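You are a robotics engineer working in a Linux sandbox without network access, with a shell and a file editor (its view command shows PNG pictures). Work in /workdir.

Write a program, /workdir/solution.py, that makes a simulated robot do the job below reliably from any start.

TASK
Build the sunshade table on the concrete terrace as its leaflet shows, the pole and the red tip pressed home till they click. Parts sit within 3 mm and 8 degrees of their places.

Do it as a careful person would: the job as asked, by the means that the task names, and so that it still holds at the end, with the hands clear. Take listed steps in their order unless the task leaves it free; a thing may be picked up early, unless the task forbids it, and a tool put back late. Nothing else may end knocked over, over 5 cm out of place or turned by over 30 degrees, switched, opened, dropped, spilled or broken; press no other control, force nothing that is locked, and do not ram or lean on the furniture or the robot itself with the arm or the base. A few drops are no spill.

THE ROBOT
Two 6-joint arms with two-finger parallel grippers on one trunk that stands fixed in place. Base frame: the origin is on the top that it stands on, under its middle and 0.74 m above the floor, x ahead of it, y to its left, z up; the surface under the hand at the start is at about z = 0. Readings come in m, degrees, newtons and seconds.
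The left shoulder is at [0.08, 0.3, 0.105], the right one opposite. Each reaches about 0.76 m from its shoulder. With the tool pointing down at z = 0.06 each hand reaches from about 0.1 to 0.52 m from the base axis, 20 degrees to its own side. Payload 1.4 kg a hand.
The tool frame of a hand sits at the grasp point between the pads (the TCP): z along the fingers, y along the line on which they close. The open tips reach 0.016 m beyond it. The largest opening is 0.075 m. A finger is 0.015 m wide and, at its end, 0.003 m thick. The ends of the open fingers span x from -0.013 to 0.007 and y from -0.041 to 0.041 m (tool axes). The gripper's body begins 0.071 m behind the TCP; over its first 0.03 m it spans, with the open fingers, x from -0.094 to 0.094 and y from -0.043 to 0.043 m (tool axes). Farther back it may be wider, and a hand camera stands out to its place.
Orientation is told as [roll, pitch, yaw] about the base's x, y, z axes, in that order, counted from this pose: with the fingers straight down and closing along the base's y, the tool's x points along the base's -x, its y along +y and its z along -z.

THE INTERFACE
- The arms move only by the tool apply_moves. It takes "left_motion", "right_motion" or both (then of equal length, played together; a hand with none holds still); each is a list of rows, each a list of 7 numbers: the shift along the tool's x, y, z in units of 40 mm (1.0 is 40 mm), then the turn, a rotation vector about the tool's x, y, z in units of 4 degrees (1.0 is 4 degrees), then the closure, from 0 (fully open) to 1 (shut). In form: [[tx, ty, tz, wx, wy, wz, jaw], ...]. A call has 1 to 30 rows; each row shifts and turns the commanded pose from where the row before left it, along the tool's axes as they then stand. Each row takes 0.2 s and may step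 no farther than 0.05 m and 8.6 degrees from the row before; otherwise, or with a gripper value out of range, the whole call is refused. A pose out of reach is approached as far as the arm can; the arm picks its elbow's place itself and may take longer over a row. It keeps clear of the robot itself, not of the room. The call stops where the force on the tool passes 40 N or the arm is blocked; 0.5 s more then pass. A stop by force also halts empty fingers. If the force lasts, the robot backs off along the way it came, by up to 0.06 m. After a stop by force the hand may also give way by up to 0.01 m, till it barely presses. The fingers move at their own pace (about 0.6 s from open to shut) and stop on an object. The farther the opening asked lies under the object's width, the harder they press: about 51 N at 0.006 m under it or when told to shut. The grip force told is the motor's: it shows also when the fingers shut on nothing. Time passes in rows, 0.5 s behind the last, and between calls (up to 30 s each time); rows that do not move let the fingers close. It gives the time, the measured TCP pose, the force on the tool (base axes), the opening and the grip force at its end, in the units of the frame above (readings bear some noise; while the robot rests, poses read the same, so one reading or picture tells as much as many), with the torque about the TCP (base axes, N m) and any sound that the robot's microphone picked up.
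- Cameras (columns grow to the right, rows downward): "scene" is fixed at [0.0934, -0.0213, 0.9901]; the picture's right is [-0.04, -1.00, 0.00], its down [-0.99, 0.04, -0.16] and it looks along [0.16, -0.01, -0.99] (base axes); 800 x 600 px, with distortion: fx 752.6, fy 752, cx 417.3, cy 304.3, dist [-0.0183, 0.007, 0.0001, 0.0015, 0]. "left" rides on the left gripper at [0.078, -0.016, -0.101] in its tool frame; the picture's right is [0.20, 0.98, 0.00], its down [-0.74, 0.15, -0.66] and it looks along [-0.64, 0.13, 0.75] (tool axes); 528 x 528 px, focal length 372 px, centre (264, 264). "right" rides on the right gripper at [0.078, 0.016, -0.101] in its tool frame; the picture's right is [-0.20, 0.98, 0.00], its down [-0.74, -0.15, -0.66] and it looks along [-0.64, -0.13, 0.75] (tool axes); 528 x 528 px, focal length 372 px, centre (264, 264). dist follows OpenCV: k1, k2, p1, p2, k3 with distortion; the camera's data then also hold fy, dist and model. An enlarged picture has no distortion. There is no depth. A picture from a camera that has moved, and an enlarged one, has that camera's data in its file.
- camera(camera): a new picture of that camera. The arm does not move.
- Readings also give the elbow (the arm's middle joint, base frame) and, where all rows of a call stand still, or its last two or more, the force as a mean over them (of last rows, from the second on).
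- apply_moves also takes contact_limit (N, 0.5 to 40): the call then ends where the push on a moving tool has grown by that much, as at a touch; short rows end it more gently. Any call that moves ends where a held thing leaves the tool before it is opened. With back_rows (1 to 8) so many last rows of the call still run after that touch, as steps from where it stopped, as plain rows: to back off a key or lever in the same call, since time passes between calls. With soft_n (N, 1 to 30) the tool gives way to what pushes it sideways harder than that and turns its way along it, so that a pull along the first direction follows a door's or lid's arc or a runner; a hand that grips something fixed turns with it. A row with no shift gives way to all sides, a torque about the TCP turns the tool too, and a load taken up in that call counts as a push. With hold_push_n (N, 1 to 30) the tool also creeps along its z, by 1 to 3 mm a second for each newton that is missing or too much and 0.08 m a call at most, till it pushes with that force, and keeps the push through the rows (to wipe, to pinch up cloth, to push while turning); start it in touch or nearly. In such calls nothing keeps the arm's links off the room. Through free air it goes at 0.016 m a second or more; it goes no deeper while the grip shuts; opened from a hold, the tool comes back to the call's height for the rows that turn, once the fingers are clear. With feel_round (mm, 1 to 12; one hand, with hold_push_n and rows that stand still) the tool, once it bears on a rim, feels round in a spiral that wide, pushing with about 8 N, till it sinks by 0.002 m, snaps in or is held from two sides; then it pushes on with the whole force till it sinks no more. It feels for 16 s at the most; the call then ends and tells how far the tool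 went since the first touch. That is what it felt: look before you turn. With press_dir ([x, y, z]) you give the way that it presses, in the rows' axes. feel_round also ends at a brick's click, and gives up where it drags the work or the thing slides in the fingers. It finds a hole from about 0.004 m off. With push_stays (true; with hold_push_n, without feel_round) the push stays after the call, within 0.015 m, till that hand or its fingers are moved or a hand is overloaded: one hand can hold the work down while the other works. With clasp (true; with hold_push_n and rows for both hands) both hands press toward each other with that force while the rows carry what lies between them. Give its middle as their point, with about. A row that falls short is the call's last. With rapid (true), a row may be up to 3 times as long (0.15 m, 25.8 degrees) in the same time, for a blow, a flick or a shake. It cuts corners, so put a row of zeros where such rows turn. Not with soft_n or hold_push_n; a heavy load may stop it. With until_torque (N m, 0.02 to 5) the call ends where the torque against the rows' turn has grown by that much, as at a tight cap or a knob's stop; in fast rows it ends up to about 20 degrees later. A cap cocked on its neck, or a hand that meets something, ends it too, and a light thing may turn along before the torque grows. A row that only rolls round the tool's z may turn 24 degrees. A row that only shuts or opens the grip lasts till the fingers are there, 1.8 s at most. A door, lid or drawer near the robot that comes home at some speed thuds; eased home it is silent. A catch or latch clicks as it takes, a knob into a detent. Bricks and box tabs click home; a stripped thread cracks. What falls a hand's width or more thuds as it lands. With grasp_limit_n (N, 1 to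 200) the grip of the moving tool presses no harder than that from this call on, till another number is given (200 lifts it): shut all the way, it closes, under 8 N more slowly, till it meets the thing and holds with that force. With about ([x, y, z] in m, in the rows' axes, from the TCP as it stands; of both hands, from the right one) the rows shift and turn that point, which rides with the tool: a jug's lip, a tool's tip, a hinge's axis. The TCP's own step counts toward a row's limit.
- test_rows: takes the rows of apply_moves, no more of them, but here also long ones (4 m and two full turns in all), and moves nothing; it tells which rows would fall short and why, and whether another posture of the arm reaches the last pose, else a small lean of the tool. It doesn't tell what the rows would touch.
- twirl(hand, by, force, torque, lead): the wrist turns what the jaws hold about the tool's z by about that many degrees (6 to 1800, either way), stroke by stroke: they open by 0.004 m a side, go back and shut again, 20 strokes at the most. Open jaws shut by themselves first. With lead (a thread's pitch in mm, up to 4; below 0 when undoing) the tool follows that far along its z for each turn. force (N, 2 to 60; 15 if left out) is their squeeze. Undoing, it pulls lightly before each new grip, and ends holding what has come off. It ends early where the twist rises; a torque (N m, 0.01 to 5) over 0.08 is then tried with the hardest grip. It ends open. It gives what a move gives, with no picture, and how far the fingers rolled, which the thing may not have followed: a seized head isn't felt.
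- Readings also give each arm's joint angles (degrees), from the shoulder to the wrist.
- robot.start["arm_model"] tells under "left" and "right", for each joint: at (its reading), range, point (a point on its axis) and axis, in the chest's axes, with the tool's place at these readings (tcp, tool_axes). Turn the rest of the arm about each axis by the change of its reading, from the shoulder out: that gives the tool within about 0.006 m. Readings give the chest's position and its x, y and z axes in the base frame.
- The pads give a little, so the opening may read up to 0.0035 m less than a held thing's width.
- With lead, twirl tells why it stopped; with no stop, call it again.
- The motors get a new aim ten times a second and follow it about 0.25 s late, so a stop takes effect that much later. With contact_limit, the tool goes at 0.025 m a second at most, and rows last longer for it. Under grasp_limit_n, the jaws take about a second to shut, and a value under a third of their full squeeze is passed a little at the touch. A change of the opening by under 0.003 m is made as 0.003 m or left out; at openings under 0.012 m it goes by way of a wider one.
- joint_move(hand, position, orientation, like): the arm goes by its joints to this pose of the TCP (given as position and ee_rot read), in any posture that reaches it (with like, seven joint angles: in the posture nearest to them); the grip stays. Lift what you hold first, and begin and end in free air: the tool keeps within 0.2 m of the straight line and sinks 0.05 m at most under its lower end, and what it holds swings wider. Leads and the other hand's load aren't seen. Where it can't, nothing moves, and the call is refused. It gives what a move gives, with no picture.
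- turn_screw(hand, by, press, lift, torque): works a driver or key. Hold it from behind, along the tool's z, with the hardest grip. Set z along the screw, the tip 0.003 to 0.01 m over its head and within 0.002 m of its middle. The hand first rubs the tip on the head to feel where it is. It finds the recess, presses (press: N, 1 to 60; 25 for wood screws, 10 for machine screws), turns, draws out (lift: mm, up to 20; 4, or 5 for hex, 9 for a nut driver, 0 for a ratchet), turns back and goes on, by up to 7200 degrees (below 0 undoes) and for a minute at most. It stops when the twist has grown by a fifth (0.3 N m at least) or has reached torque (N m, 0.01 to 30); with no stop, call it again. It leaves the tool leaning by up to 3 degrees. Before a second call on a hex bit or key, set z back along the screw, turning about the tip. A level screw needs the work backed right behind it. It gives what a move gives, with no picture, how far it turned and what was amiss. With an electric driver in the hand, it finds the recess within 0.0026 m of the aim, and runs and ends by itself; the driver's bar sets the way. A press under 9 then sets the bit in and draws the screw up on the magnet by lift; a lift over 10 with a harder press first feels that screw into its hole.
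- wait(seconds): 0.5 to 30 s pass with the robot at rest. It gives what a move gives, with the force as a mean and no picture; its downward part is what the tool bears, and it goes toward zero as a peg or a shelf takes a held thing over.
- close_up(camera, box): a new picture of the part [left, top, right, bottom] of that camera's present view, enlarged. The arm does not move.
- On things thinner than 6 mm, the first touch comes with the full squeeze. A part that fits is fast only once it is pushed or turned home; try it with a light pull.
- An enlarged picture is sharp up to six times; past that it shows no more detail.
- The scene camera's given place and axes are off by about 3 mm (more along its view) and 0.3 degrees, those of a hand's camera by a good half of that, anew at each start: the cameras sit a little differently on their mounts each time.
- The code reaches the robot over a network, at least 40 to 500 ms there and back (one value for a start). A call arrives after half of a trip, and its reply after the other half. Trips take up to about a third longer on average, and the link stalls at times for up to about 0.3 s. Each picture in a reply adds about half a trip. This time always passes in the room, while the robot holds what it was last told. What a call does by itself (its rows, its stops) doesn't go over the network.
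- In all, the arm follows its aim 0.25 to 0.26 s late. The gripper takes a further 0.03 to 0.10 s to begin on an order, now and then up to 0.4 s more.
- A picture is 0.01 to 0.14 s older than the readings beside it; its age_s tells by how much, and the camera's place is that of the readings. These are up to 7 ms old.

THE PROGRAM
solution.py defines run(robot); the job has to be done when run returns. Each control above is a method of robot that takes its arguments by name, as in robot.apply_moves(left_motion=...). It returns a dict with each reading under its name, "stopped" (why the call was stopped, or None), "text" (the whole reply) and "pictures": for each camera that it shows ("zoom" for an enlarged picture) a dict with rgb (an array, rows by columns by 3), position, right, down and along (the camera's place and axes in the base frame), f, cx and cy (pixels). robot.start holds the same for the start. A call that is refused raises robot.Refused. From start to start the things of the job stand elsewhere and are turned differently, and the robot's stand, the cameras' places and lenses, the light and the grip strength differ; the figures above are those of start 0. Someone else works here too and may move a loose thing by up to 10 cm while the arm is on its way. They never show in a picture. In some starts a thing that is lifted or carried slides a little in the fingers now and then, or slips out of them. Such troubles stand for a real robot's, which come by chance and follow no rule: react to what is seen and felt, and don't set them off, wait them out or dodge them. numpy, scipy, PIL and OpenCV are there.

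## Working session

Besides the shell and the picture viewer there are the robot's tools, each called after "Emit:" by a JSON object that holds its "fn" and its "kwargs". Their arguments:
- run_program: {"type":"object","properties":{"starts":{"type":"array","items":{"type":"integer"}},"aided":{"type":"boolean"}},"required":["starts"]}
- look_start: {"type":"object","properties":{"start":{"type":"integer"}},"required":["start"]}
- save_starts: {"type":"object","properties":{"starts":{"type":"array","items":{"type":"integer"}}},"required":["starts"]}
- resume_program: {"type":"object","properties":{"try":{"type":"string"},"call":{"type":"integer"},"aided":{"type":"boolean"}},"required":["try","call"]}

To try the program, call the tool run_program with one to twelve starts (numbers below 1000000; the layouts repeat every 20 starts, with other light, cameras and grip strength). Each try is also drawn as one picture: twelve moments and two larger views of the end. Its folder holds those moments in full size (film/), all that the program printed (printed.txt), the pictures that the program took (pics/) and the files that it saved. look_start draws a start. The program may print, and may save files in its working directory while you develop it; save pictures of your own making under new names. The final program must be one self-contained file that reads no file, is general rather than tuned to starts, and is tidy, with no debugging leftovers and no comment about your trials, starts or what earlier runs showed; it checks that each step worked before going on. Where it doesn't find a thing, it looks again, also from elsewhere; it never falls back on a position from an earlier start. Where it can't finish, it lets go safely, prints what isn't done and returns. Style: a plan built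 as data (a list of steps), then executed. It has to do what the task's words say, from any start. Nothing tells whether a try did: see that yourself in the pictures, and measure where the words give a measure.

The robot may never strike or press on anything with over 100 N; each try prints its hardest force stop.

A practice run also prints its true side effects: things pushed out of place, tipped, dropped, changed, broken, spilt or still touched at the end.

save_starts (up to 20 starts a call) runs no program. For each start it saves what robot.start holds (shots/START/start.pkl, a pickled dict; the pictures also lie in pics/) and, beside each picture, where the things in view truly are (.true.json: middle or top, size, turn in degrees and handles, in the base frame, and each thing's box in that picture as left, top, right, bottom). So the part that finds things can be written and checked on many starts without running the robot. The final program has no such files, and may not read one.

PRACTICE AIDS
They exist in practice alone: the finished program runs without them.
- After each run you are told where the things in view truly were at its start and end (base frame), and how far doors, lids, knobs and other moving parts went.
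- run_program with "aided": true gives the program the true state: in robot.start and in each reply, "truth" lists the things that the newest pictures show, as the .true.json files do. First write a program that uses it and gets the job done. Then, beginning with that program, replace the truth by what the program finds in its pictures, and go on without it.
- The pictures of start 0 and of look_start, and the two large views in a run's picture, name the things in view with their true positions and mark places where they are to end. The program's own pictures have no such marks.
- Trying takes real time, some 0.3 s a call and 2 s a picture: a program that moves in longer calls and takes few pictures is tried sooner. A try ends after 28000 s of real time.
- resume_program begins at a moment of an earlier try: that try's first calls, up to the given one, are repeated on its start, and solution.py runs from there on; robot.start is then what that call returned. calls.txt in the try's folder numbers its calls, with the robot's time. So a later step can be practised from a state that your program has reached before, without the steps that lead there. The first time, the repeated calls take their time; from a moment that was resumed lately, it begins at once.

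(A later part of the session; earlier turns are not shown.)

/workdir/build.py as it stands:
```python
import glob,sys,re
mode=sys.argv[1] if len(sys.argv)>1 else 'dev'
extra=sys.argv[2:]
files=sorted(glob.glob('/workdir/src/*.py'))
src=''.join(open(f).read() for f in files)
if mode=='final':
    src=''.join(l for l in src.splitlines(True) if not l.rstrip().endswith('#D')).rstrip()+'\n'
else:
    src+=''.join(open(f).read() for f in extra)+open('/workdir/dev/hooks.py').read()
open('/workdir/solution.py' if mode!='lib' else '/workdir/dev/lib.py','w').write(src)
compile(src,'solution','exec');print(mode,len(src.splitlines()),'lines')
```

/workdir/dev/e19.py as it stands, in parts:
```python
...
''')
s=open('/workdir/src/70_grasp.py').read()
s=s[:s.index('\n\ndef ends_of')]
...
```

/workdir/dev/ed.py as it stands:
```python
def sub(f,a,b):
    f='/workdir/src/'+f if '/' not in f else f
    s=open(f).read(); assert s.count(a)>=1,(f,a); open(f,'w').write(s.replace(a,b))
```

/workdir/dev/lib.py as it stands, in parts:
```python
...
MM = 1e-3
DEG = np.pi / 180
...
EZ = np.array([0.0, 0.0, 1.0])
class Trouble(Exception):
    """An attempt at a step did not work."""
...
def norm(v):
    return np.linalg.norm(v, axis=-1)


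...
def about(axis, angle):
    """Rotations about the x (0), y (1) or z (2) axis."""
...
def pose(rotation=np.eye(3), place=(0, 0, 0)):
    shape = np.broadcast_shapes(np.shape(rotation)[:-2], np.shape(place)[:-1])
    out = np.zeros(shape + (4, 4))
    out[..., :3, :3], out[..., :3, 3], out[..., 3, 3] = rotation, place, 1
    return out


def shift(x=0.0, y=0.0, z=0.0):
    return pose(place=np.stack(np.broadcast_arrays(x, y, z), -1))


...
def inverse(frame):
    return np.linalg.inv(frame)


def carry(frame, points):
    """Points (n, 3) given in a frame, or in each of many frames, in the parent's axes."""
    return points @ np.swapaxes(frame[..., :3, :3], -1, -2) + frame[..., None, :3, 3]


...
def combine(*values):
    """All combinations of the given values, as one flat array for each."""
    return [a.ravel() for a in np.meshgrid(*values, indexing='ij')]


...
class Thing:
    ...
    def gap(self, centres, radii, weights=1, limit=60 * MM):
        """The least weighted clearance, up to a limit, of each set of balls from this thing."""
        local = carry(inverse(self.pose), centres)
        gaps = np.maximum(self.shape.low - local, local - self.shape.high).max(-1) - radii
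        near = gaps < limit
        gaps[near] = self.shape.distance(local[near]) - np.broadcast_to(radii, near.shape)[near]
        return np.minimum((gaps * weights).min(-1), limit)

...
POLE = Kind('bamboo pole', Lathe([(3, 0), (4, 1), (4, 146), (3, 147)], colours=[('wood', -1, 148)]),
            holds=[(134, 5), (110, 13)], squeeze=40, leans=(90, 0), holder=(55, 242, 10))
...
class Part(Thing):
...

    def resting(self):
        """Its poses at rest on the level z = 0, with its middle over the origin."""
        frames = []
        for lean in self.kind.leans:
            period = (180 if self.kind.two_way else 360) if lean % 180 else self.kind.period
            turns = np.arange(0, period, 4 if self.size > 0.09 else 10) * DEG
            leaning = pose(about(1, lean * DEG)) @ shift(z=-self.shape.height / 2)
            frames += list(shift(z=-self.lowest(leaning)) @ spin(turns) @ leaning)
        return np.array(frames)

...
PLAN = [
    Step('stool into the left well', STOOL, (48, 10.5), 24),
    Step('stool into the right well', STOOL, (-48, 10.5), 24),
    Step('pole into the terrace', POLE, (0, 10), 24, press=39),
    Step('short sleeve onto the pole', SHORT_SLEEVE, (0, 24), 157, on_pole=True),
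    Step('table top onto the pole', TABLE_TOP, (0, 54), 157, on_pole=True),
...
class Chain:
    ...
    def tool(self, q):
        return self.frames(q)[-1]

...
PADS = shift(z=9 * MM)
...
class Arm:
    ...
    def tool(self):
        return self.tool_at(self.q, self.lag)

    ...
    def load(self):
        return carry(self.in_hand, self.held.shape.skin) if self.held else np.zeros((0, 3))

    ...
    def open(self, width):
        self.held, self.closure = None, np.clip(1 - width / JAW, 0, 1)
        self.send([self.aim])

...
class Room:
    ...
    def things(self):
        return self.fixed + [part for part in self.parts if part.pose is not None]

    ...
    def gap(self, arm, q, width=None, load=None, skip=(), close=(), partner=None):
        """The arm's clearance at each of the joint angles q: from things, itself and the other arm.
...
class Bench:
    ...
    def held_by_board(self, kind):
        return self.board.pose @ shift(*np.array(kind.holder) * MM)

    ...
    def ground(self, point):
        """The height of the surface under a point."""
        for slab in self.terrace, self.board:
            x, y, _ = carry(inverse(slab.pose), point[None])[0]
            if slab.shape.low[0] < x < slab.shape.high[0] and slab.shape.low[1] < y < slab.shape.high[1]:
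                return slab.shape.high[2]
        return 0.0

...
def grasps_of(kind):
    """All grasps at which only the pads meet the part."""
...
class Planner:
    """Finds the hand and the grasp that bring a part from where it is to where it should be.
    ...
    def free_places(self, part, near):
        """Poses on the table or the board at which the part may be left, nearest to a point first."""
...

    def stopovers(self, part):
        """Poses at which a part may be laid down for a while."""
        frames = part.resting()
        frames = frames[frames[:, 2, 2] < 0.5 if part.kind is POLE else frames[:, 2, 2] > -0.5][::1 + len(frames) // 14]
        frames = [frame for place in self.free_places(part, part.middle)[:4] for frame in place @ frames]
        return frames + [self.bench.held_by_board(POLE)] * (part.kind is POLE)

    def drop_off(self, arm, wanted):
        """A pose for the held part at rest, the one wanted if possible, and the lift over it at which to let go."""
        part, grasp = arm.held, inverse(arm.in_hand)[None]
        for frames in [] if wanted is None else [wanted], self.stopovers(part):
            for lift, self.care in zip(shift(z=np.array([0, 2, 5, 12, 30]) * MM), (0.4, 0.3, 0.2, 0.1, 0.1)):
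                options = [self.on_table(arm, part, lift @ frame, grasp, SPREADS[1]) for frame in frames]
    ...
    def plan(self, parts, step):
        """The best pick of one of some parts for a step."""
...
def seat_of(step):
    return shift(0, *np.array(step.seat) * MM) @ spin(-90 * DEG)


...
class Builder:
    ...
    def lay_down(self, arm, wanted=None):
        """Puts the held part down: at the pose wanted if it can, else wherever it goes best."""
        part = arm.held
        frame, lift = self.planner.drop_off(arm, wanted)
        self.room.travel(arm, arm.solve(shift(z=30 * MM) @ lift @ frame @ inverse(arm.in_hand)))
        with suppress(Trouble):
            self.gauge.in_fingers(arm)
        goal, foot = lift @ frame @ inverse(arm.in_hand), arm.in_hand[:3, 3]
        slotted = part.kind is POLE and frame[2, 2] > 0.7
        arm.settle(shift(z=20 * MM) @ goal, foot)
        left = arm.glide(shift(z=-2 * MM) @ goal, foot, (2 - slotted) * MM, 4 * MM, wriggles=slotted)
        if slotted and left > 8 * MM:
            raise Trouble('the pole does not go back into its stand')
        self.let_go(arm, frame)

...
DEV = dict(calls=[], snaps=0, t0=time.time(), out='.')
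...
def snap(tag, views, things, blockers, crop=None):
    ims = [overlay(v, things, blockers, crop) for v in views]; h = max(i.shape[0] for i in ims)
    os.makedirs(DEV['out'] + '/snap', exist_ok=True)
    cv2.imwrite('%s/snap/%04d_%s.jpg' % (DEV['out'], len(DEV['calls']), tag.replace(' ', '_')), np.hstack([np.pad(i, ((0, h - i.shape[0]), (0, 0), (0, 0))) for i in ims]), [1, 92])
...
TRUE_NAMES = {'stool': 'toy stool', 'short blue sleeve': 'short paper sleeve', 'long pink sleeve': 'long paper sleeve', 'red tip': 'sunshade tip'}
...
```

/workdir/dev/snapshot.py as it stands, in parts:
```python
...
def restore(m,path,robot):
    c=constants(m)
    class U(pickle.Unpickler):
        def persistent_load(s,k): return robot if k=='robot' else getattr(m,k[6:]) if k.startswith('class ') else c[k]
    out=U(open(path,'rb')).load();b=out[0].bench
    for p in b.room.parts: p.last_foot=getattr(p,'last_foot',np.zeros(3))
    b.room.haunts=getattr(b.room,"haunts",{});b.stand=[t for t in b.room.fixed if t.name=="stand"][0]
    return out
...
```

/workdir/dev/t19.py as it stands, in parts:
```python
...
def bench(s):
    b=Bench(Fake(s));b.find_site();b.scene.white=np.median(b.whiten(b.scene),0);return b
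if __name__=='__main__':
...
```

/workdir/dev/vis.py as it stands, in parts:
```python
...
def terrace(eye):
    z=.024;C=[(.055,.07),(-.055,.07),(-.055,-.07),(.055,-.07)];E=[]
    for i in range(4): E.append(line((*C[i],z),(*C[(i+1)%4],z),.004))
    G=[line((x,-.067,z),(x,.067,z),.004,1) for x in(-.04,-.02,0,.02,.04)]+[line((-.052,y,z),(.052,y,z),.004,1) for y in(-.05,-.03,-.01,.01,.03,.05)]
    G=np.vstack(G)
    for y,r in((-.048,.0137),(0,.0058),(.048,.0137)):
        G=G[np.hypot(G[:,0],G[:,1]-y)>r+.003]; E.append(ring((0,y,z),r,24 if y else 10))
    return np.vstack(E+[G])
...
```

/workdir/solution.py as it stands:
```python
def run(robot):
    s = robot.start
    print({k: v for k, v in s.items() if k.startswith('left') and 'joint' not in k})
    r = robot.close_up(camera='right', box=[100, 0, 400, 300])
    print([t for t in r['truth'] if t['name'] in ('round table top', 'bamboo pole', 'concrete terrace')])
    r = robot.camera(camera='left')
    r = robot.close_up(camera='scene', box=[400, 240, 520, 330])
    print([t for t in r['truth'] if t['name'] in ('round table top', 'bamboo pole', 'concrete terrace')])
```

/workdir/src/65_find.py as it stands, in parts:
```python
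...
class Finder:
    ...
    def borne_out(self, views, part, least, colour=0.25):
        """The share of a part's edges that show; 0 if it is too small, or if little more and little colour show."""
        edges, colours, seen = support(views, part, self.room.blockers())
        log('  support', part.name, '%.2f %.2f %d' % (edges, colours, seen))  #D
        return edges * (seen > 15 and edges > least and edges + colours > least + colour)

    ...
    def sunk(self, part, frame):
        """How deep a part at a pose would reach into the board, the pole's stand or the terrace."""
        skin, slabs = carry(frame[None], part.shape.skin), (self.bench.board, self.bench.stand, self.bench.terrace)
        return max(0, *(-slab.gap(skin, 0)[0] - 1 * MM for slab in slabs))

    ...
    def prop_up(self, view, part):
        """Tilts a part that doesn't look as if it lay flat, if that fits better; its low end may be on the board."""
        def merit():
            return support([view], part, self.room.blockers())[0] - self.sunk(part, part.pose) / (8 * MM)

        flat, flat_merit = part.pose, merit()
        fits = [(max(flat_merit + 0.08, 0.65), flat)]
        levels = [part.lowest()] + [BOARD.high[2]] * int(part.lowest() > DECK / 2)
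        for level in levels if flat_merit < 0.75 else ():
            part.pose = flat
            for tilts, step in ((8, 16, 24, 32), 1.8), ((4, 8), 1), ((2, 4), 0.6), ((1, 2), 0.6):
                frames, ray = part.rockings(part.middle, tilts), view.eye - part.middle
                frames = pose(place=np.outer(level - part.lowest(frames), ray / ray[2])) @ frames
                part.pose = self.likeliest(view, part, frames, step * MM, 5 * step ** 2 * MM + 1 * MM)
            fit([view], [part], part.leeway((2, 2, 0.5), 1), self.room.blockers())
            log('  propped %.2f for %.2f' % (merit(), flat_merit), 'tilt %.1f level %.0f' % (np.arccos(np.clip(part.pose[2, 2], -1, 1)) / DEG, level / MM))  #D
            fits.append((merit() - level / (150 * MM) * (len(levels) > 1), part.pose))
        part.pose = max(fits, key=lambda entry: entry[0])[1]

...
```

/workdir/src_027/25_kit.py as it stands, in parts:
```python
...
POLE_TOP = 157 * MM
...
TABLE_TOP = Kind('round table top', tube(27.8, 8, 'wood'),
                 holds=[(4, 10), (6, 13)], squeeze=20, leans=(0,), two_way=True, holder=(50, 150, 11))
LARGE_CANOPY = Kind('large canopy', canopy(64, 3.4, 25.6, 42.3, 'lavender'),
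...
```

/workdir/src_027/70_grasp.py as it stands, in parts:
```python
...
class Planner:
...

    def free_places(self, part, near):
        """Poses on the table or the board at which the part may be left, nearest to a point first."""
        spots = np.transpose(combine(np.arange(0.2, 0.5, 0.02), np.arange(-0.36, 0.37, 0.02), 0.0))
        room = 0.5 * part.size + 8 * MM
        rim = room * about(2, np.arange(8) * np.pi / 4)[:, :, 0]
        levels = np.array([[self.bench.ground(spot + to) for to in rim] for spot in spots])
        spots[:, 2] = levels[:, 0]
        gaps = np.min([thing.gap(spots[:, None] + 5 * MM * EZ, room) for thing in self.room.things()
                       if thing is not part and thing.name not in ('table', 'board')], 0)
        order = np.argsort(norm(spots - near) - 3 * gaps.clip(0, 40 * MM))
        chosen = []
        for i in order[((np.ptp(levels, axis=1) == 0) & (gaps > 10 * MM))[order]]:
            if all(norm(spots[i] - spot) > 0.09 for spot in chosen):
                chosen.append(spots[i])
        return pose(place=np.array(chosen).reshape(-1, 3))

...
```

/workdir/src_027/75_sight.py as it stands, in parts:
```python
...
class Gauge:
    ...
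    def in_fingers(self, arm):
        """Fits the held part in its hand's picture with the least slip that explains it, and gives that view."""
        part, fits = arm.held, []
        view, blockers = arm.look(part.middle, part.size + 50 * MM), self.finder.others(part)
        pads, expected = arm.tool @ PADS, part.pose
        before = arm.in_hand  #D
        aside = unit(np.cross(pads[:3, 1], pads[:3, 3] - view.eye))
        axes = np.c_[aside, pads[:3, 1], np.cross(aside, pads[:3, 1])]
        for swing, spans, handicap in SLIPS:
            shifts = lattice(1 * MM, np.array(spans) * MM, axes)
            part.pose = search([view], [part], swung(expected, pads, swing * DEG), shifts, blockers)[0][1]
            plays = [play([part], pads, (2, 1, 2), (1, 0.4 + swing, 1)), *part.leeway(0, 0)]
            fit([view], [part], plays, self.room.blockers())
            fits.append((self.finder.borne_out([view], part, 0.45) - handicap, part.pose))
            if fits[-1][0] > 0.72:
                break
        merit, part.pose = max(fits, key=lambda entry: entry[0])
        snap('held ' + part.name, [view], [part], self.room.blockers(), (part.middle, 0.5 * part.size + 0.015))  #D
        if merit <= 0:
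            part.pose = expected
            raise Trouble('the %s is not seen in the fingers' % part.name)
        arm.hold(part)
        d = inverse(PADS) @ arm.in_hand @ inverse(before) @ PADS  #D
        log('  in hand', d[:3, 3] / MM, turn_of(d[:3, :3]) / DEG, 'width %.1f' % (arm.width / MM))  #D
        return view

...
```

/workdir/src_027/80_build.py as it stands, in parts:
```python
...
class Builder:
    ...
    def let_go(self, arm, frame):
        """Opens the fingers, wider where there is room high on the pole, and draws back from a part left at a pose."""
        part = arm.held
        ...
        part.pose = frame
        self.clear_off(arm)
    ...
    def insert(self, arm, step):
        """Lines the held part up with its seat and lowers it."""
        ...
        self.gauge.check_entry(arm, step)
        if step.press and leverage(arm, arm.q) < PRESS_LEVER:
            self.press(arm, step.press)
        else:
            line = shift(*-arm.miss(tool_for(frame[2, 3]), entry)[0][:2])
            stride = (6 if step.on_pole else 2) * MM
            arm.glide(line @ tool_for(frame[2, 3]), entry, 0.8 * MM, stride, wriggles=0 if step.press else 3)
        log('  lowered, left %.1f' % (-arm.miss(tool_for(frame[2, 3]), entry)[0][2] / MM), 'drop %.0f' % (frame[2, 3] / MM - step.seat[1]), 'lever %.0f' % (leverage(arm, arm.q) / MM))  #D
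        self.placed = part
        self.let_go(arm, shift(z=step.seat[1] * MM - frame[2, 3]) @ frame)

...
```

```bash
cd /workdir && python3 - <<'E'
import sys;sys.path.insert(0,'dev')
from ed import sub
sub('src/65_find.py','''            for tilts, step in ((8, 16, 24, 32), 1.8), ((4, 8), 1), ((2, 4), 0.6), ((1, 2), 0.6):''','''            for tilts, step, reach in ((8, 16, 24, 32), 1.8, 17), ((4, 8), 1, 6), ((2, 4), 0.6, 3), ((1, 2), 0.6, 3):''')
sub('src/65_find.py','''step * MM, 5 * step ** 2 * MM + 1 * MM)''','''step * MM, reach * MM)''')
# in_fingers: prefer the fit that is neither slid far nor sunk
sub('src/75_sight.py','''            fits.append((self.finder.borne_out([view], part, 0.45) - handicap, part.pose))
            if fits[-1][0] > 0.72:
                break
        merit, part.pose = max(fits, key=lambda entry: entry[0])
        snap('held ''','''            slide = norm((inverse(pads) @ part.pose @ inverse(expected) @ pads)[:3, 3])
            deeper = self.finder.sunk(part, part.pose) - self.finder.sunk(part, expected)
            doubt = min(max(slide - 6 * MM, 0) / (100 * MM) + max(deeper, 0) / (8 * MM), 0.25)
            fits.append((self.finder.borne_out([view], part, 0.45) - handicap - doubt, part.pose))
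            if fits[-1][0] > 0.72:
                break
        merit, part.pose = max(fits, key=lambda entry: entry[0])
        snap('held ''')
# do not let go of what has not gone down the pole
sub('src/80_build.py','''        self.placed = part
        self.let_go(arm, shift(z=step.seat[1]''','''        if step.on_pole and not step.press and part.pose[2, 3] > POLE_TOP - 10 * MM:
            raise Trouble('the %s does not go down the pole' % part.name)
        self.placed = part
        self.let_go(arm, shift(z=step.seat[1]''')
sub('src/25_kit.py','''holds=[(4, 10), (6, 13)], squeeze=20''','''holds=[(4, 10), (9, 8), (11.5, 8)], squeeze=20''')
E
python3 build.py lib; python3 dev/t41.py; sed -i 's/b=Bench(Fake(s));b.find_site();/b=Bench(Fake(s));b.find_site();b.room.bounds=[x for x in b.room.bounds if x.shape is not CLUTTER];/' dev/t19.py; cat dev/t29.py; cat dev/t42.py
```

```text
lib 2279 lines
grasp [[ -1.    0.    0.3  -0.8]
 [  0.    1.   -0.    0. ]
 [ -0.3  -0.   -1.  138.3]] [-4.8  7.2 69.9 85.9 -0.4 -7. ]
q [-4.9  7.7 69.6 86.2 -0.5 -6.8] foot [383.8 262.9  38.9] axis [0.1 2.3]
[305]   support bamboo pole 0.61 0.91 178
[305]   support bamboo pole 0.68 0.86 179
[305]   support bamboo pole 0.66 0.87 194
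[305]   support bamboo pole 0.82 0.92 194
[305]   in hand [-2.9  1.1 -3.3] [ 0.2 -0.  -0.1] width 6.7
foot [385.9 263.7  42.8] axis [0.  2.5]
[0.3 0.  0. ]
q [-6.8 12.5 58.7 96.2 -2.1 -8.2] foot [373.8 260.8  64.1] axis [3.7 0.9]
[316]   support bamboo pole 0.65 0.92 177
[316]   support bamboo pole 0.65 0.93 181
[316]   support bamboo pole 0.60 0.96 186
[316]   support bamboo pole 0.51 0.98 190
[316]   in hand [-0.6  0.1 -1.3] [ 0.1 -0.1 -0. ] width 6.7
foot [374.4 260.6  65.5] axis [3.6 1.1]
[0.3 0.  0. ]
q [-7.5 13.4 58.3 96.3 -3.1 -8.6] foot [374.7 261.3  62.2] axis [4.2 0.1]
[359]   support bamboo pole 0.43 0.79 172
[359]   support bamboo pole 0.58 0.90 186
[359]   support bamboo pole 0.67 0.95 191
[359]   support bamboo pole 0.57 0.98 193
[359]   in hand [ 2. -0.  9.] [ -0.1 -12.3   0. ] width 6.7
foot [400.9 261.2  54.1] axis [-8.   0.1]
the bamboo pole sits badly in the fingers
"""in_fingers on snapshots against the true tilt"""
import sys,glob,os;sys.path.insert(0,'dev')
import lib,snapshot
from lib import *
from replay import Replay,End
lib.log=lambda *a:None;DEV['out']='view'
if not os.environ.get('SNAP'): lib.snap=lambda *a:None
only=os.environ.get('ONLY','red tip')
for run in sys.argv[1:]:
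    rp=Replay(run)
    for f in sorted(glob.glob(run+'/state/*_in_fingers.pkl')):
        rp.i=i=int(os.path.basename(f)[:4]);DEV['calls'][:]=[(0,0,{})]*i
        b,(arm,)=snapshot.restore(lib,f,rp);p=arm.held
        if only!='all' and p.name not in only: continue
        before=arm.in_hand;t0=np.arccos(p.pose[2,2])/DEG
        try: v=b.gauge.in_fingers(arm)
        except Trouble as e: print(f,e);continue
        tr=[t for t in rp.calls[rp.i-1][2]['truth'] if t['name']==TRUE_NAMES.get(p.name,p.name)]
        tr=min(tr,key=lambda t:norm(t['centre']-p.middle)) if tr else {'tilt':np.nan}
        d=inverse(shift(z=9*MM))@arm.in_hand@inverse(before)@shift(z=9*MM)
        e=unit(carry(inverse(p.pose),v.eye[None])[0])
        print(run[-7:],i,p.name,'prior %.1f fit %.1f true %.1f'%(t0,np.arccos(p.pose[2,2])/DEG,tr['tilt']),'change',d[:3,3]/MM,turn_of(d[:3,:3])/DEG,'eye z %.2f'%e[2],'sup %.2f'%support([v],p,b.room.blockers())[0])
import glob,re,sys,numpy as np,collections
np.set_printoptions(precision=1,suppress=True)
cnt=collections.Counter()
for f in sorted(sum((glob.glob('runs/%s_*/log.txt'%a) for a in sys.argv[1:]),[])):
    L=open(f).read().splitlines()
    for i,l in enumerate(L):
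        m=re.search(r'in hand \[(.*?)\] \[(.*?)\]',l)
        if m:
            d,r=(np.array(g.split(),float) for g in m.groups())
            j=i-1;sup=[]
            while 'support' in L[j] and L[j].split()[0]==l.split()[0]: sup.insert(0,L[j].split()[-3]);j-=1
            name=' '.join(L[i-1].split()[3:-3]);cnt[name,len(sup)]+=1
            if np.linalg.norm(d)>5 or np.linalg.norm(r)>5: print(f[5:-8],l.split()[0],name,sup,d,r)
print(sorted(cnt.items()))
```

```bash
cd /workdir && R=$(ls -d runs/*/state | sed 's,/state,,' | tr '\n' ' '); echo $R; python3 dev/t42.py 023 024 025 026 | cut -c1-150 | tail -50
```

```text
runs/020_start1 runs/020_start10 runs/020_start11 runs/020_start3 runs/020_start4 runs/020_start9 runs/021_start1 runs/021_start12 runs/021_start14 runs/021_start15 runs/021_start17 runs/021_start18 runs/021_start19 runs/021_start2 runs/021_start5 runs/021_start6 runs/021_start8 runs/022_start0 runs/022_start15 runs/022_start6 runs/023_start31 runs/024_start35 runs/024_start37 runs/028_start60 runs/028_start69
023_start27 [248 bamboo pole ['0.66', '0.65', '0.82', '0.82'] [-2.7  0.7  6.7] [-0.2 -0.3  0.1]
023_start31 [163 stool ['0.63', '0.64', '0.85', '0.74'] [-10.2  -0.4   1.3] [-0.  -3.6  0.2]
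023_start32 [879 red tip ['0.42', '0.56', '0.66', '0.72'] [ 8.8  0.9 -7.7] [  0.5 -32.6  -0.1]
023_start33 [542 large canopy ['0.94'] [ 0.6 -0.2 -0. ] [ 1.8 -0.2  4.8]
024_start25 [221 stool ['0.68', '0.71', '0.84', '0.86'] [-0.3  0.1 -1.7] [ 0.6 -5.3 -0.9]
024_start39 [811 red tip ['0.67', '0.88'] [ 0.9 -0.3 -0.5] [-0.1 -5.1  0.2]
025_start40 [852 red tip ['0.54', '0.84'] [ 0.4 -0.2 -0.4] [ 0.2  6.5 -0.3]
025_start52 [482 long pink sleeve ['0.70', '0.99'] [-1.9 -0.3 -2.4] [ 0.2  7.5 -0.2]
026_start51 [851 red tip ['0.57', '0.82'] [ 0.5 -0.1 -0.5] [ 0.   9.6 -0. ]
[(('bamboo pole', 1), 69), (('bamboo pole', 2), 1), (('bamboo pole', 4), 9), (('large canopy', 1), 78), (('long pink sleeve', 1), 77), (('long pink sl
```

```bash
cd /workdir && time ONLY="round table top" python3 dev/t20.py $(seq 0 19)
```

```text
0 l 5 t45 d22 2s
1 l 5 t45 d22 3s
2 l 5 t45 d22 3s
3 l 6 t30 d32 3s
4 l 5 t45 d22 2s
5 l 5 t45 d22 2s
6 r 5 t30 d32 2s
7 l 5 t30 d32 2s
8 l 5 t45 d22 2s
9 l 5 t45 d22 2s
10 r 5 t45 d22 2s
11 l 5 t45 d22 2s
12 l 5 t45 d22 2s
13 l 5 t45 d22 2s
14 l 5 t45 d22 2s
15 l 5 t45 d22 2s
16 l 5 t45 d22 2s
17 l 5 t45 d22 2s
18 l 5 t45 d22 3s
19 l 5 t45 d22 2s
real	2m21.112s
user	3m17.445s
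sys	0m0.356s
```

```bash
cd /workdir && python3 - <<'E'
import sys;sys.path.insert(0,'dev')
from ed import sub
sub('src/25_kit.py','''    def resting(self):
        """Its poses at rest on the level z = 0, with its middle over the origin."""
        frames = []
        for lean in self.kind.leans:''','''    def resting(self, leans=None):
        """Its poses at rest, or at other tilts, on the level z = 0, with its middle over the origin."""
        frames = []
        for lean in leans or self.kind.leans:''')
sub('src/70_grasp.py','''    def stopovers(self, part):
        """Poses at which a part may be laid down for a while."""
        frames = part.resting()
        frames = frames[frames[:, 2, 2] < 0.5 if part.kind is POLE else frames[:, 2, 2] > -0.5][::1 + len(frames) // 14]
        frames = [frame for place in self.free_places(part, part.middle)[:4] for frame in place @ frames]
        return frames + [self.bench.held_by_board(POLE)] * (part.kind is POLE)

    def drop_off(self, arm, wanted):
        """A pose for the held part at rest, the one wanted if possible, and the lift over it at which to let go."""
        part, grasp = arm.held, inverse(arm.in_hand)[None]
        for frames in [] if wanted is None else [wanted], self.stopovers(part):
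''','''    def put_aside(self, part, leans):
        """Poses with some tilts at which a part touches down on a free place nearby."""
        frames = part.resting(leans)
        return [frame for place in self.free_places(part, part.middle)[:4]
                for frame in place @ frames[::1 + len(frames) // 14]]

    def stopovers(self, part):
        """Poses at which a part may be laid down for a while; for the pole, in the first attempts, its stand too."""
        if part.kind is POLE:
            return self.put_aside(part, [90]) + [self.bench.held_by_board(POLE)] * (self.whim < 4)
        return self.put_aside(part, [lean for lean in part.kind.leans if lean < 180])

    def drop_off(self, arm, wanted):
        """A pose for the held part and the lift over it at which to let go: as wanted, else at rest, else aslant."""
        part, grasp = arm.held, inverse(arm.in_hand)[None]
        aslant = [self.put_aside(part, [lean]) for lean in ((65, 40, 0) if part.kind is POLE else (25, 50))]
        for frames in [] if wanted is None else [wanted], self.stopovers(part), *aslant:
''')
sub('src/80_build.py','''slotted = part.kind is POLE and frame[2, 2] > 0.7''','''slotted = part.kind is POLE and norm((frame - self.bench.held_by_board(POLE))[:3, 3]) < 1 * MM''')
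E
python3 build.py lib; cat > dev/t45.py <<'E'
"""last-resort put-down with odd grasps; the table top's grasp"""
import sys,json;sys.path.insert(0,'dev')
import lib,snapshot
from lib import *
DEV['out']='view'
class R: start=pickle.load(open('runs/028_start60/rec.pkl','rb'))
b,(arm,)=snapshot.restore(lib,'runs/028_start60/state/0307_in_fingers.pkl',R())
base=arm.in_hand
for whim in 0,5:
  for sw in 0,-12,17,30:
    b.planner.whim=whim
    arm.in_hand=PADS@pose(about(1,sw*DEG))@inverse(PADS)@base;arm.held.pose=arm.tool@arm.in_hand;t=time.time()
    try: f,l=b.planner.drop_off(arm,None);print(whim,sw,f[:3,3]/MM,np.arccos(f[2,2].clip(-1,1))/DEG,l[2,3]/MM,'%.1fs'%(time.time()-t))
    except Trouble as e: print(whim,sw,e)
class R: start=pickle.load(open('runs/028_start69/rec.pkl','rb'))
b,(arm,part)=snapshot.restore(lib,'runs/028_start69/state/0390_before_grip.pkl',R())
b.planner.grasps[part]=grasps_of(part.kind)
pick=b.planner.plan([part],PLAN[4]);g=inverse(pick.part_pose)@pick.tool
print(pick.arm.hand,carry(g,np.array([[-.0075,0,.016],[.0075,0,.016],[0,0,.008]]))/MM,pick.spread)
for z in 6,0:
    part.pose=b.bench.terrace.pose@shift(.03,.2 if z else .4,z*MM)
    pick=b.planner.plan([part],PLAN[4]);g=inverse(pick.part_pose)@pick.tool
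    print(pick.arm.hand,pick.cost,b.planner.care,carry(g,np.array([[-.0075,0,.016],[.0075,0,.016],[0,0,.008]]))/MM,pick.spread)
E
python3 dev/t45.py
```

```text
lib 2285 lines
0 0 [383.2 261.6  10. ] 0.0 0.0 0.5s
0 -12 there is no room to put the bamboo pole down
0 17 [383.2 261.6  10. ] 0.0 0.0 0.5s
0 30 [383.2 261.6  10. ] 0.0 0.0 0.4s
5 0 there is no room to put the bamboo pole down
5 -12 there is no room to put the bamboo pole down
5 17 there is no room to put the bamboo pole down
5 30 there is no room to put the bamboo pole down
[0] plan round table top left 5.2
left [[ 9.5 -5.5  8.6]
 [ 0.3 -0.2 -2. ]
 [-0.   0.   9. ]] 0.02
[0] plan round table top left 7.1
left 7.095933603938533 1 [[ 6.4  7.7  7. ]
 [-2.5 -3.   1.2]
 [-0.  -0.  11.5]] 0.02
[0] plan round table top left 6.4
left 6.430965749681732 1 [[10.8  1.9 11.1]
 [ 0.3  0.1  0.5]
 [ 0.  -0.  11.5]] 0.02
```

```bash
cd /workdir && cat > dev/t46.py <<'E'
import sys;sys.path.insert(0,'dev')
from t19 import *
import lib
lib.log=lambda *a:None
P=pickle.load(open('dev/poses.pkl','rb'))
for s in range(20):
    b=bench(s);parts=b.room.parts;have=list(P[s])
    for p in parts:
        c=[h for h in have if h[0]==TRUE_NAMES.get(p.name,p.name)] or [h for h in P[(s+20)%40] if h[0]==TRUE_NAMES.get(p.name,p.name)]
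        if c: p.pose=c[0][1]; have=[h for h in have if h is not c[0]]
        if p.kind.holder: p.pose=b.held_by_board(p.kind)
    pl=Planner.__new__(Planner);pl.bench,pl.room=b,b.room;out=[]
    for p,st in zip(parts,PLAN):
        out.append(len(pl.free_places(p,b.terrace.middle)))
        p.seat=seat_of(st);p.pose=b.terrace.pose@p.seat
    print(s,out)
E
python3 dev/t46.py
```

```text
0 [8, 9, 0, 11, 4, 10, 0, 4, 18]
1 [7, 7, 3, 11, 4, 8, 2, 4, 15]
2 [8, 8, 2, 13, 5, 9, 0, 5, 16]
3 [8, 9, 0, 11, 4, 11, 0, 4, 16]
4 [8, 8, 2, 11, 3, 9, 3, 6, 16]
5 [8, 9, 1, 16, 5, 10, 0, 5, 20]
6 [7, 7, 1, 14, 4, 10, 1, 6, 19]
7 [14, 14, 2, 14, 8, 15, 1, 4, 19]
8 [6, 7, 1, 11, 3, 8, 0, 4, 16]
9 [7, 7, 3, 11, 5, 9, 2, 5, 15]
10 [12, 12, 8, 17, 11, 13, 7, 10, 17]
11 [8, 8, 1, 12, 6, 10, 0, 4, 17]
12 [6, 6, 3, 10, 6, 9, 3, 6, 15]
13 [7, 7, 3, 10, 5, 10, 3, 7, 13]
14 [7, 7, 3, 9, 4, 10, 3, 6, 13]
15 [7, 7, 0, 12, 4, 8, 1, 4, 16]
16 [7, 7, 0, 10, 6, 8, 1, 4, 14]
17 [7, 7, 3, 11, 4, 8, 3, 4, 16]
18 [8, 8, 3, 10, 5, 10, 3, 7, 15]
19 [7, 7, 3, 10, 4, 10, 3, 5, 15]
```

```bash
cd /workdir && python3 - <<'E'
s=open('src/70_grasp.py').read()
a=s.index('    def free_places');b=s.index('    def put_aside')
s=s[:a]+'''    def free_places(self, part):
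        """Places on the table or the board at which a part may be left: first the near, the roomy and the even."""
        spots = np.transpose(combine(np.arange(0.16, 0.52, 0.02), np.arange(-0.4, 0.41, 0.02), 0.0))
        room = np.hypot(part.shape.radius, part.shape.height / 2) + 8 * MM
        rim = room * about(2, np.arange(8) * np.pi / 4)[:, :, 0]
        levels = np.array([[self.bench.ground(spot + to) for to in rim] for spot in spots])
        spots[:, 2] = levels.max(1)
        gaps = np.min([thing.gap(spots[:, None] + 5 * MM * EZ, room) for thing in self.room.things()
                       if thing is not part and thing.name not in ('table', 'board')], 0)
        order = np.argsort(norm(spots - part.middle) - 5 * gaps.clip(0, 45 * MM) + 100 * np.ptp(levels, axis=1))
        chosen = []
        for i in order[gaps[order] > 5 * MM]:
            if all(norm(spots[i] - spot) > 0.09 for spot in chosen):
                chosen.append(spots[i])
        return pose(place=np.array(chosen).reshape(-1, 3))

'''+s[b:]
s=s.replace('self.free_places(part, part.middle)[:4]','self.free_places(part)[:4]')
open('src/70_grasp.py','w').write(s)
E
sed -i 's/pl.free_places(p,b.terrace.middle)/pl.free_places(p) if p.pose is not None else []/' dev/t46.py; python3 build.py lib; python3 dev/t46.py; python3 dev/t45.py | head -8
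```

```text
lib 2285 lines
0 [21, 22, 9, 21, 19, 22, 12, 19, 25]
1 [22, 22, 12, 26, 21, 20, 13, 22, 26]
2 [19, 19, 9, 20, 17, 21, 11, 19, 27]
3 [21, 21, 9, 22, 20, 19, 13, 21, 25]
4 [21, 20, 9, 23, 20, 22, 12, 20, 25]
5 [18, 19, 9, 21, 18, 20, 13, 19, 25]
6 [20, 20, 6, 24, 20, 22, 11, 20, 25]
7 [22, 23, 8, 23, 22, 22, 12, 20, 27]
8 [20, 22, 8, 22, 19, 20, 13, 20, 25]
9 [21, 22, 11, 24, 19, 21, 13, 23, 26]
10 [24, 24, 13, 24, 24, 25, 14, 23, 28]
11 [19, 22, 10, 22, 19, 20, 12, 21, 26]
12 [22, 21, 11, 25, 21, 20, 16, 23, 26]
13 [21, 21, 11, 20, 21, 22, 14, 23, 26]
14 [22, 22, 9, 25, 22, 22, 17, 24, 26]
15 [19, 21, 8, 22, 20, 23, 11, 24, 25]
16 [20, 19, 9, 22, 22, 22, 12, 23, 25]
17 [23, 24, 8, 25, 19, 22, 8, 19, 28]
18 [21, 23, 14, 25, 20, 23, 16, 21, 26]
19 [21, 21, 9, 23, 21, 24, 14, 21, 24]
0 0 [383.2 261.6  10. ] 0.0 0.0 0.6s
0 -12 [524.  418.4   3.1] 65.0 0.0 1.3s
0 17 [383.2 261.6  10. ] 0.0 0.0 0.6s
0 30 [383.2 261.6  10. ] 0.0 0.0 0.6s
5 0 [371.  357.2   9.1] 65.0 0.0 1.4s
5 -12 [524.  418.4   3.1] 65.0 0.0 1.4s
5 17 [371.  357.2   9.1] 65.0 0.0 1.7s
5 30 [256.3 352.8   4. ] 90.00000000000001 30.0 1.7s
```

```bash
cd /workdir && python3 - <<'E'
import sys;sys.path.insert(0,'dev')
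from ed import sub
sub('src/70_grasp.py','np.arange(0.16, 0.52, 0.02), np.arange(-0.4, 0.41, 0.02)','np.arange(0.2, 0.5, 0.02), np.arange(-0.36, 0.37, 0.02)')
sub('src/70_grasp.py','- 5 * gaps.clip(0, 45 * MM)','- 4 * gaps.clip(0, 45 * MM)')
E
python3 build.py lib; python3 dev/t46.py | awk '{print $1,$4,$8}' | tr '\n' ';'; echo; (OMP_NUM_THREADS=1 python3 dev/t20.py $(seq 0 9) > /tmp/a.txt &  OMP_NUM_THREADS=1 python3 dev/t20.py $(seq 10 19) > /tmp/b.txt; wait); cat /tmp/a.txt /tmp/b.txt
```

```text
lib 2285 lines
0 5, 8,;1 5, 8,;2 4, 9,;3 4, 6,;4 6, 7,;5 7, 11,;6 2, 6,;7 2, 6,;8 4, 7,;9 7, 9,;10 8, 10,;11 5, 7,;12 4, 8,;13 6, 9,;14 4, 7,;15 6, 7,;16 4, 7,;17 6, 7,;18 4, 9,;19 5, 9,;
Still running in the background as job /tmp/bash_jobs.1000/f6d8858ba1c3 (pid 11893).
```

```bash
cat /tmp/a.txt /tmp/b.txt
```

```text
0 l 1 t8 | /r 8 t4 VIA /r 4 t26 | l 4 t15 L20 | r 6 t52 d22 | l 5 t45 d22 | r 2 t30 d0 | r 1 t30 d0 | r 1 t23 d0 | /l 18 t38 VIA^ l 4 t23 L44 28s
1 l 1 t8 | /l 11 t4 VIA /l 5 t41 | l 5 t23 L46 | l 6 t52 d22 | l 5 t45 d22 | r 2 t30 d0 | r 1 t30 d0 | r 1 t23 d0 | /l 23 t30 L129 27s
2 l 1 t8 | r 0 t8 | l 5 t22 L40 | l 6 t45 d32 | l 5 t45 d22 | r 3 t45 d-0 | r 1 t23 d-0 | r 1 t23 d-0 | /r 27 t18 VIA /r 17 t38 VIA^ r 2 t15 L20 45s
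3 /l 11 t4 VIA /l 2 t34 | r 1 t8 | l 4 t15 L20 | l 6 t52 d22 | l 6 t30 d32 | l 2 t23 d0 | r 1 t30 d0 | r 1 t23 d0 | /l 24 t0 VIA /l 18 t38 VIA^ l 4 t23 L44 44s
4 r 1 t15 | r 1 t8 | l 5 t22 L42 | l 6 t52 d22 | l 5 t45 d22 | l 2 t30 d0 | r 1 t30 d0 | r 1 t23 d0 | /l 24 t0 VIA /l 19 t38 L112 39s
5 /r 8 t4 VIA /r 3 t34 | /r 5 t28 | l 5 t22 L39 | r 6 t45 d32 | l 5 t45 d22 | r 2 t30 d0 | r 1 t30 d0 | r 1 t23 d0 | /r 28 t18 VIA /r 19 t38 VIA^ l 4 t23 L44 55s
6 r 1 t7 | r 1 t8 | l 3 t15 L20 | r 7 t45 d32 | r 5 t30 d32 | l 3 t23 d0 | l 1 t23 d0 | r 1 t23 d0 | /l 29 t10 VIA /l 22 t30 L123 43s
7 r 1 t8 | r 1 t0 | l 3 t15 L20 | r 7 t45 d32 | l 5 t30 d32 | r 2 t30 d0 | l 1 t23 d0 | r 1 t23 d0 | /l 25 t12 VIA /l 18 t38 L108 49s
8 l 1 t8 | r 1 t15 | l 3 t15 L20 | l 7 t23 d60 | l 5 t45 d22 | l 2 t30 d0 | l 1 t30 d0 | r 1 t30 d0 | /l 29 t0 VIA /l 17 t38 VIA^ l 2 t15 L20 53s
9 r 1 t15 | /r 9 t11 VIA /r 3 t26 | l 5 t22 L46 | r 6 t45 d32 | l 5 t45 d22 | l 2 t30 d-0 | r 1 t30 d-0 | r 1 t23 d-0 | /r 24 t8 VIA /r 18 t38 VIA^ r 4 t23 L43 53s
10 r 1 t8 | r 1 t30 | r 5 t22 L38 | r 6 t45 d32 | r 5 t45 d22 | r 2 t23 d-0 | r 1 t23 d-0 | r 1 t23 d-0 | /r 32 t38 VIA /r 22 t30 L124 43s
11 r 1 t15 | /l 11 t11 VIA /l 2 t34 | l 4 t15 L20 | r 6 t52 d22 | l 5 t45 d22 | l 2 t30 d-0 | r 1 t30 d-0 | l 1 t23 d-0 | /l 33 t12 VIA /l 18 t38 VIA^ l 4 t23 L44 47s
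12 r 1 t8 | r 1 t8 | l 8 t30 L71 | /l 6 t30 d0 | l 5 t45 d22 | l 2 t38 d0 | r 1 t23 d0 | r 1 t23 d0 | /r 23 t30 L124 26s
13 r 1 t8 | r 0 t8 | l 8 t30 L71 | l 6 t45 d32 | l 5 t45 d22 | r 2 t30 d-0 | r 1 t23 d-0 | r 1 t23 d-0 | /l 23 t30 L126 22s
14 r 1 t8 | r 1 t8 | l 8 t30 L71 | r 6 t52 d22 | l 5 t45 d22 | r 2 t38 d-0 | r 1 t23 d-0 | r 1 t23 d-0 | /l 27 t0 VIA /l 21 t38 VIA^ r 6 t30 L60 46s
15 r 1 t15 | /l 11 t4 VIA /l 5 t41 | l 5 t22 L42 | l 6 t52 d22 | l 5 t45 d22 | l 2 t30 d-0 | r 1 t30 d-0 | r 1 t23 d-0 | /l 24 t0 VIA /l 18 t38 VIA^ r 4 t23 L43 46s
16 l 1 t15 | r 1 t8 | l 4 t15 L20 | r 6 t52 d22 | l 5 t45 d22 | l 2 t23 d0 | r 1 t30 d0 | r 1 t23 d0 | /l 24 t0 VIA /l 19 t38 L108 40s
17 /r 11 t19 VIA /l 3 t41 | r 0 t8 | l 5 t22 L41 | r 6 t52 d22 | l 5 t45 d22 | r 2 t30 d-0 | r 1 t23 d-0 | r 3 t30 d-0 | /r 46 t22 care0.1 VIA /l 19 t38 L110 221s
18 r 1 t8 | /r 6 t41 | l 8 t30 L71 | l 6 t52 d22 | l 5 t45 d22 | r 2 t30 d0 | r 1 t23 d0 | r 1 t23 d0 | /r 25 t30 L124 26s
19 /r 9 t19 VIA /r 3 t26 | /r 11 t28 VIA /r 2 t34 | l 8 t30 L71 | l 6 t45 d32 | l 5 t45 d22 | r 2 t38 d-0 | r 1 t23 d-0 | r 1 t23 d-0 | /r 27 t12 VIA /r 16 t38 VIA^ r 2 t15 L20 59s
```

```bash
cd /workdir && python3 build.py final && python3 dev/lint.py; python3 build.py dev; df -h . | tail -1
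```

```text
final 2178 lines
unused top ['run']
unused attrs set()
unused local edges {'eye'}
blank runs []
dev 2285 lines
/dev/vda        252G   18G   64G  22% /
```

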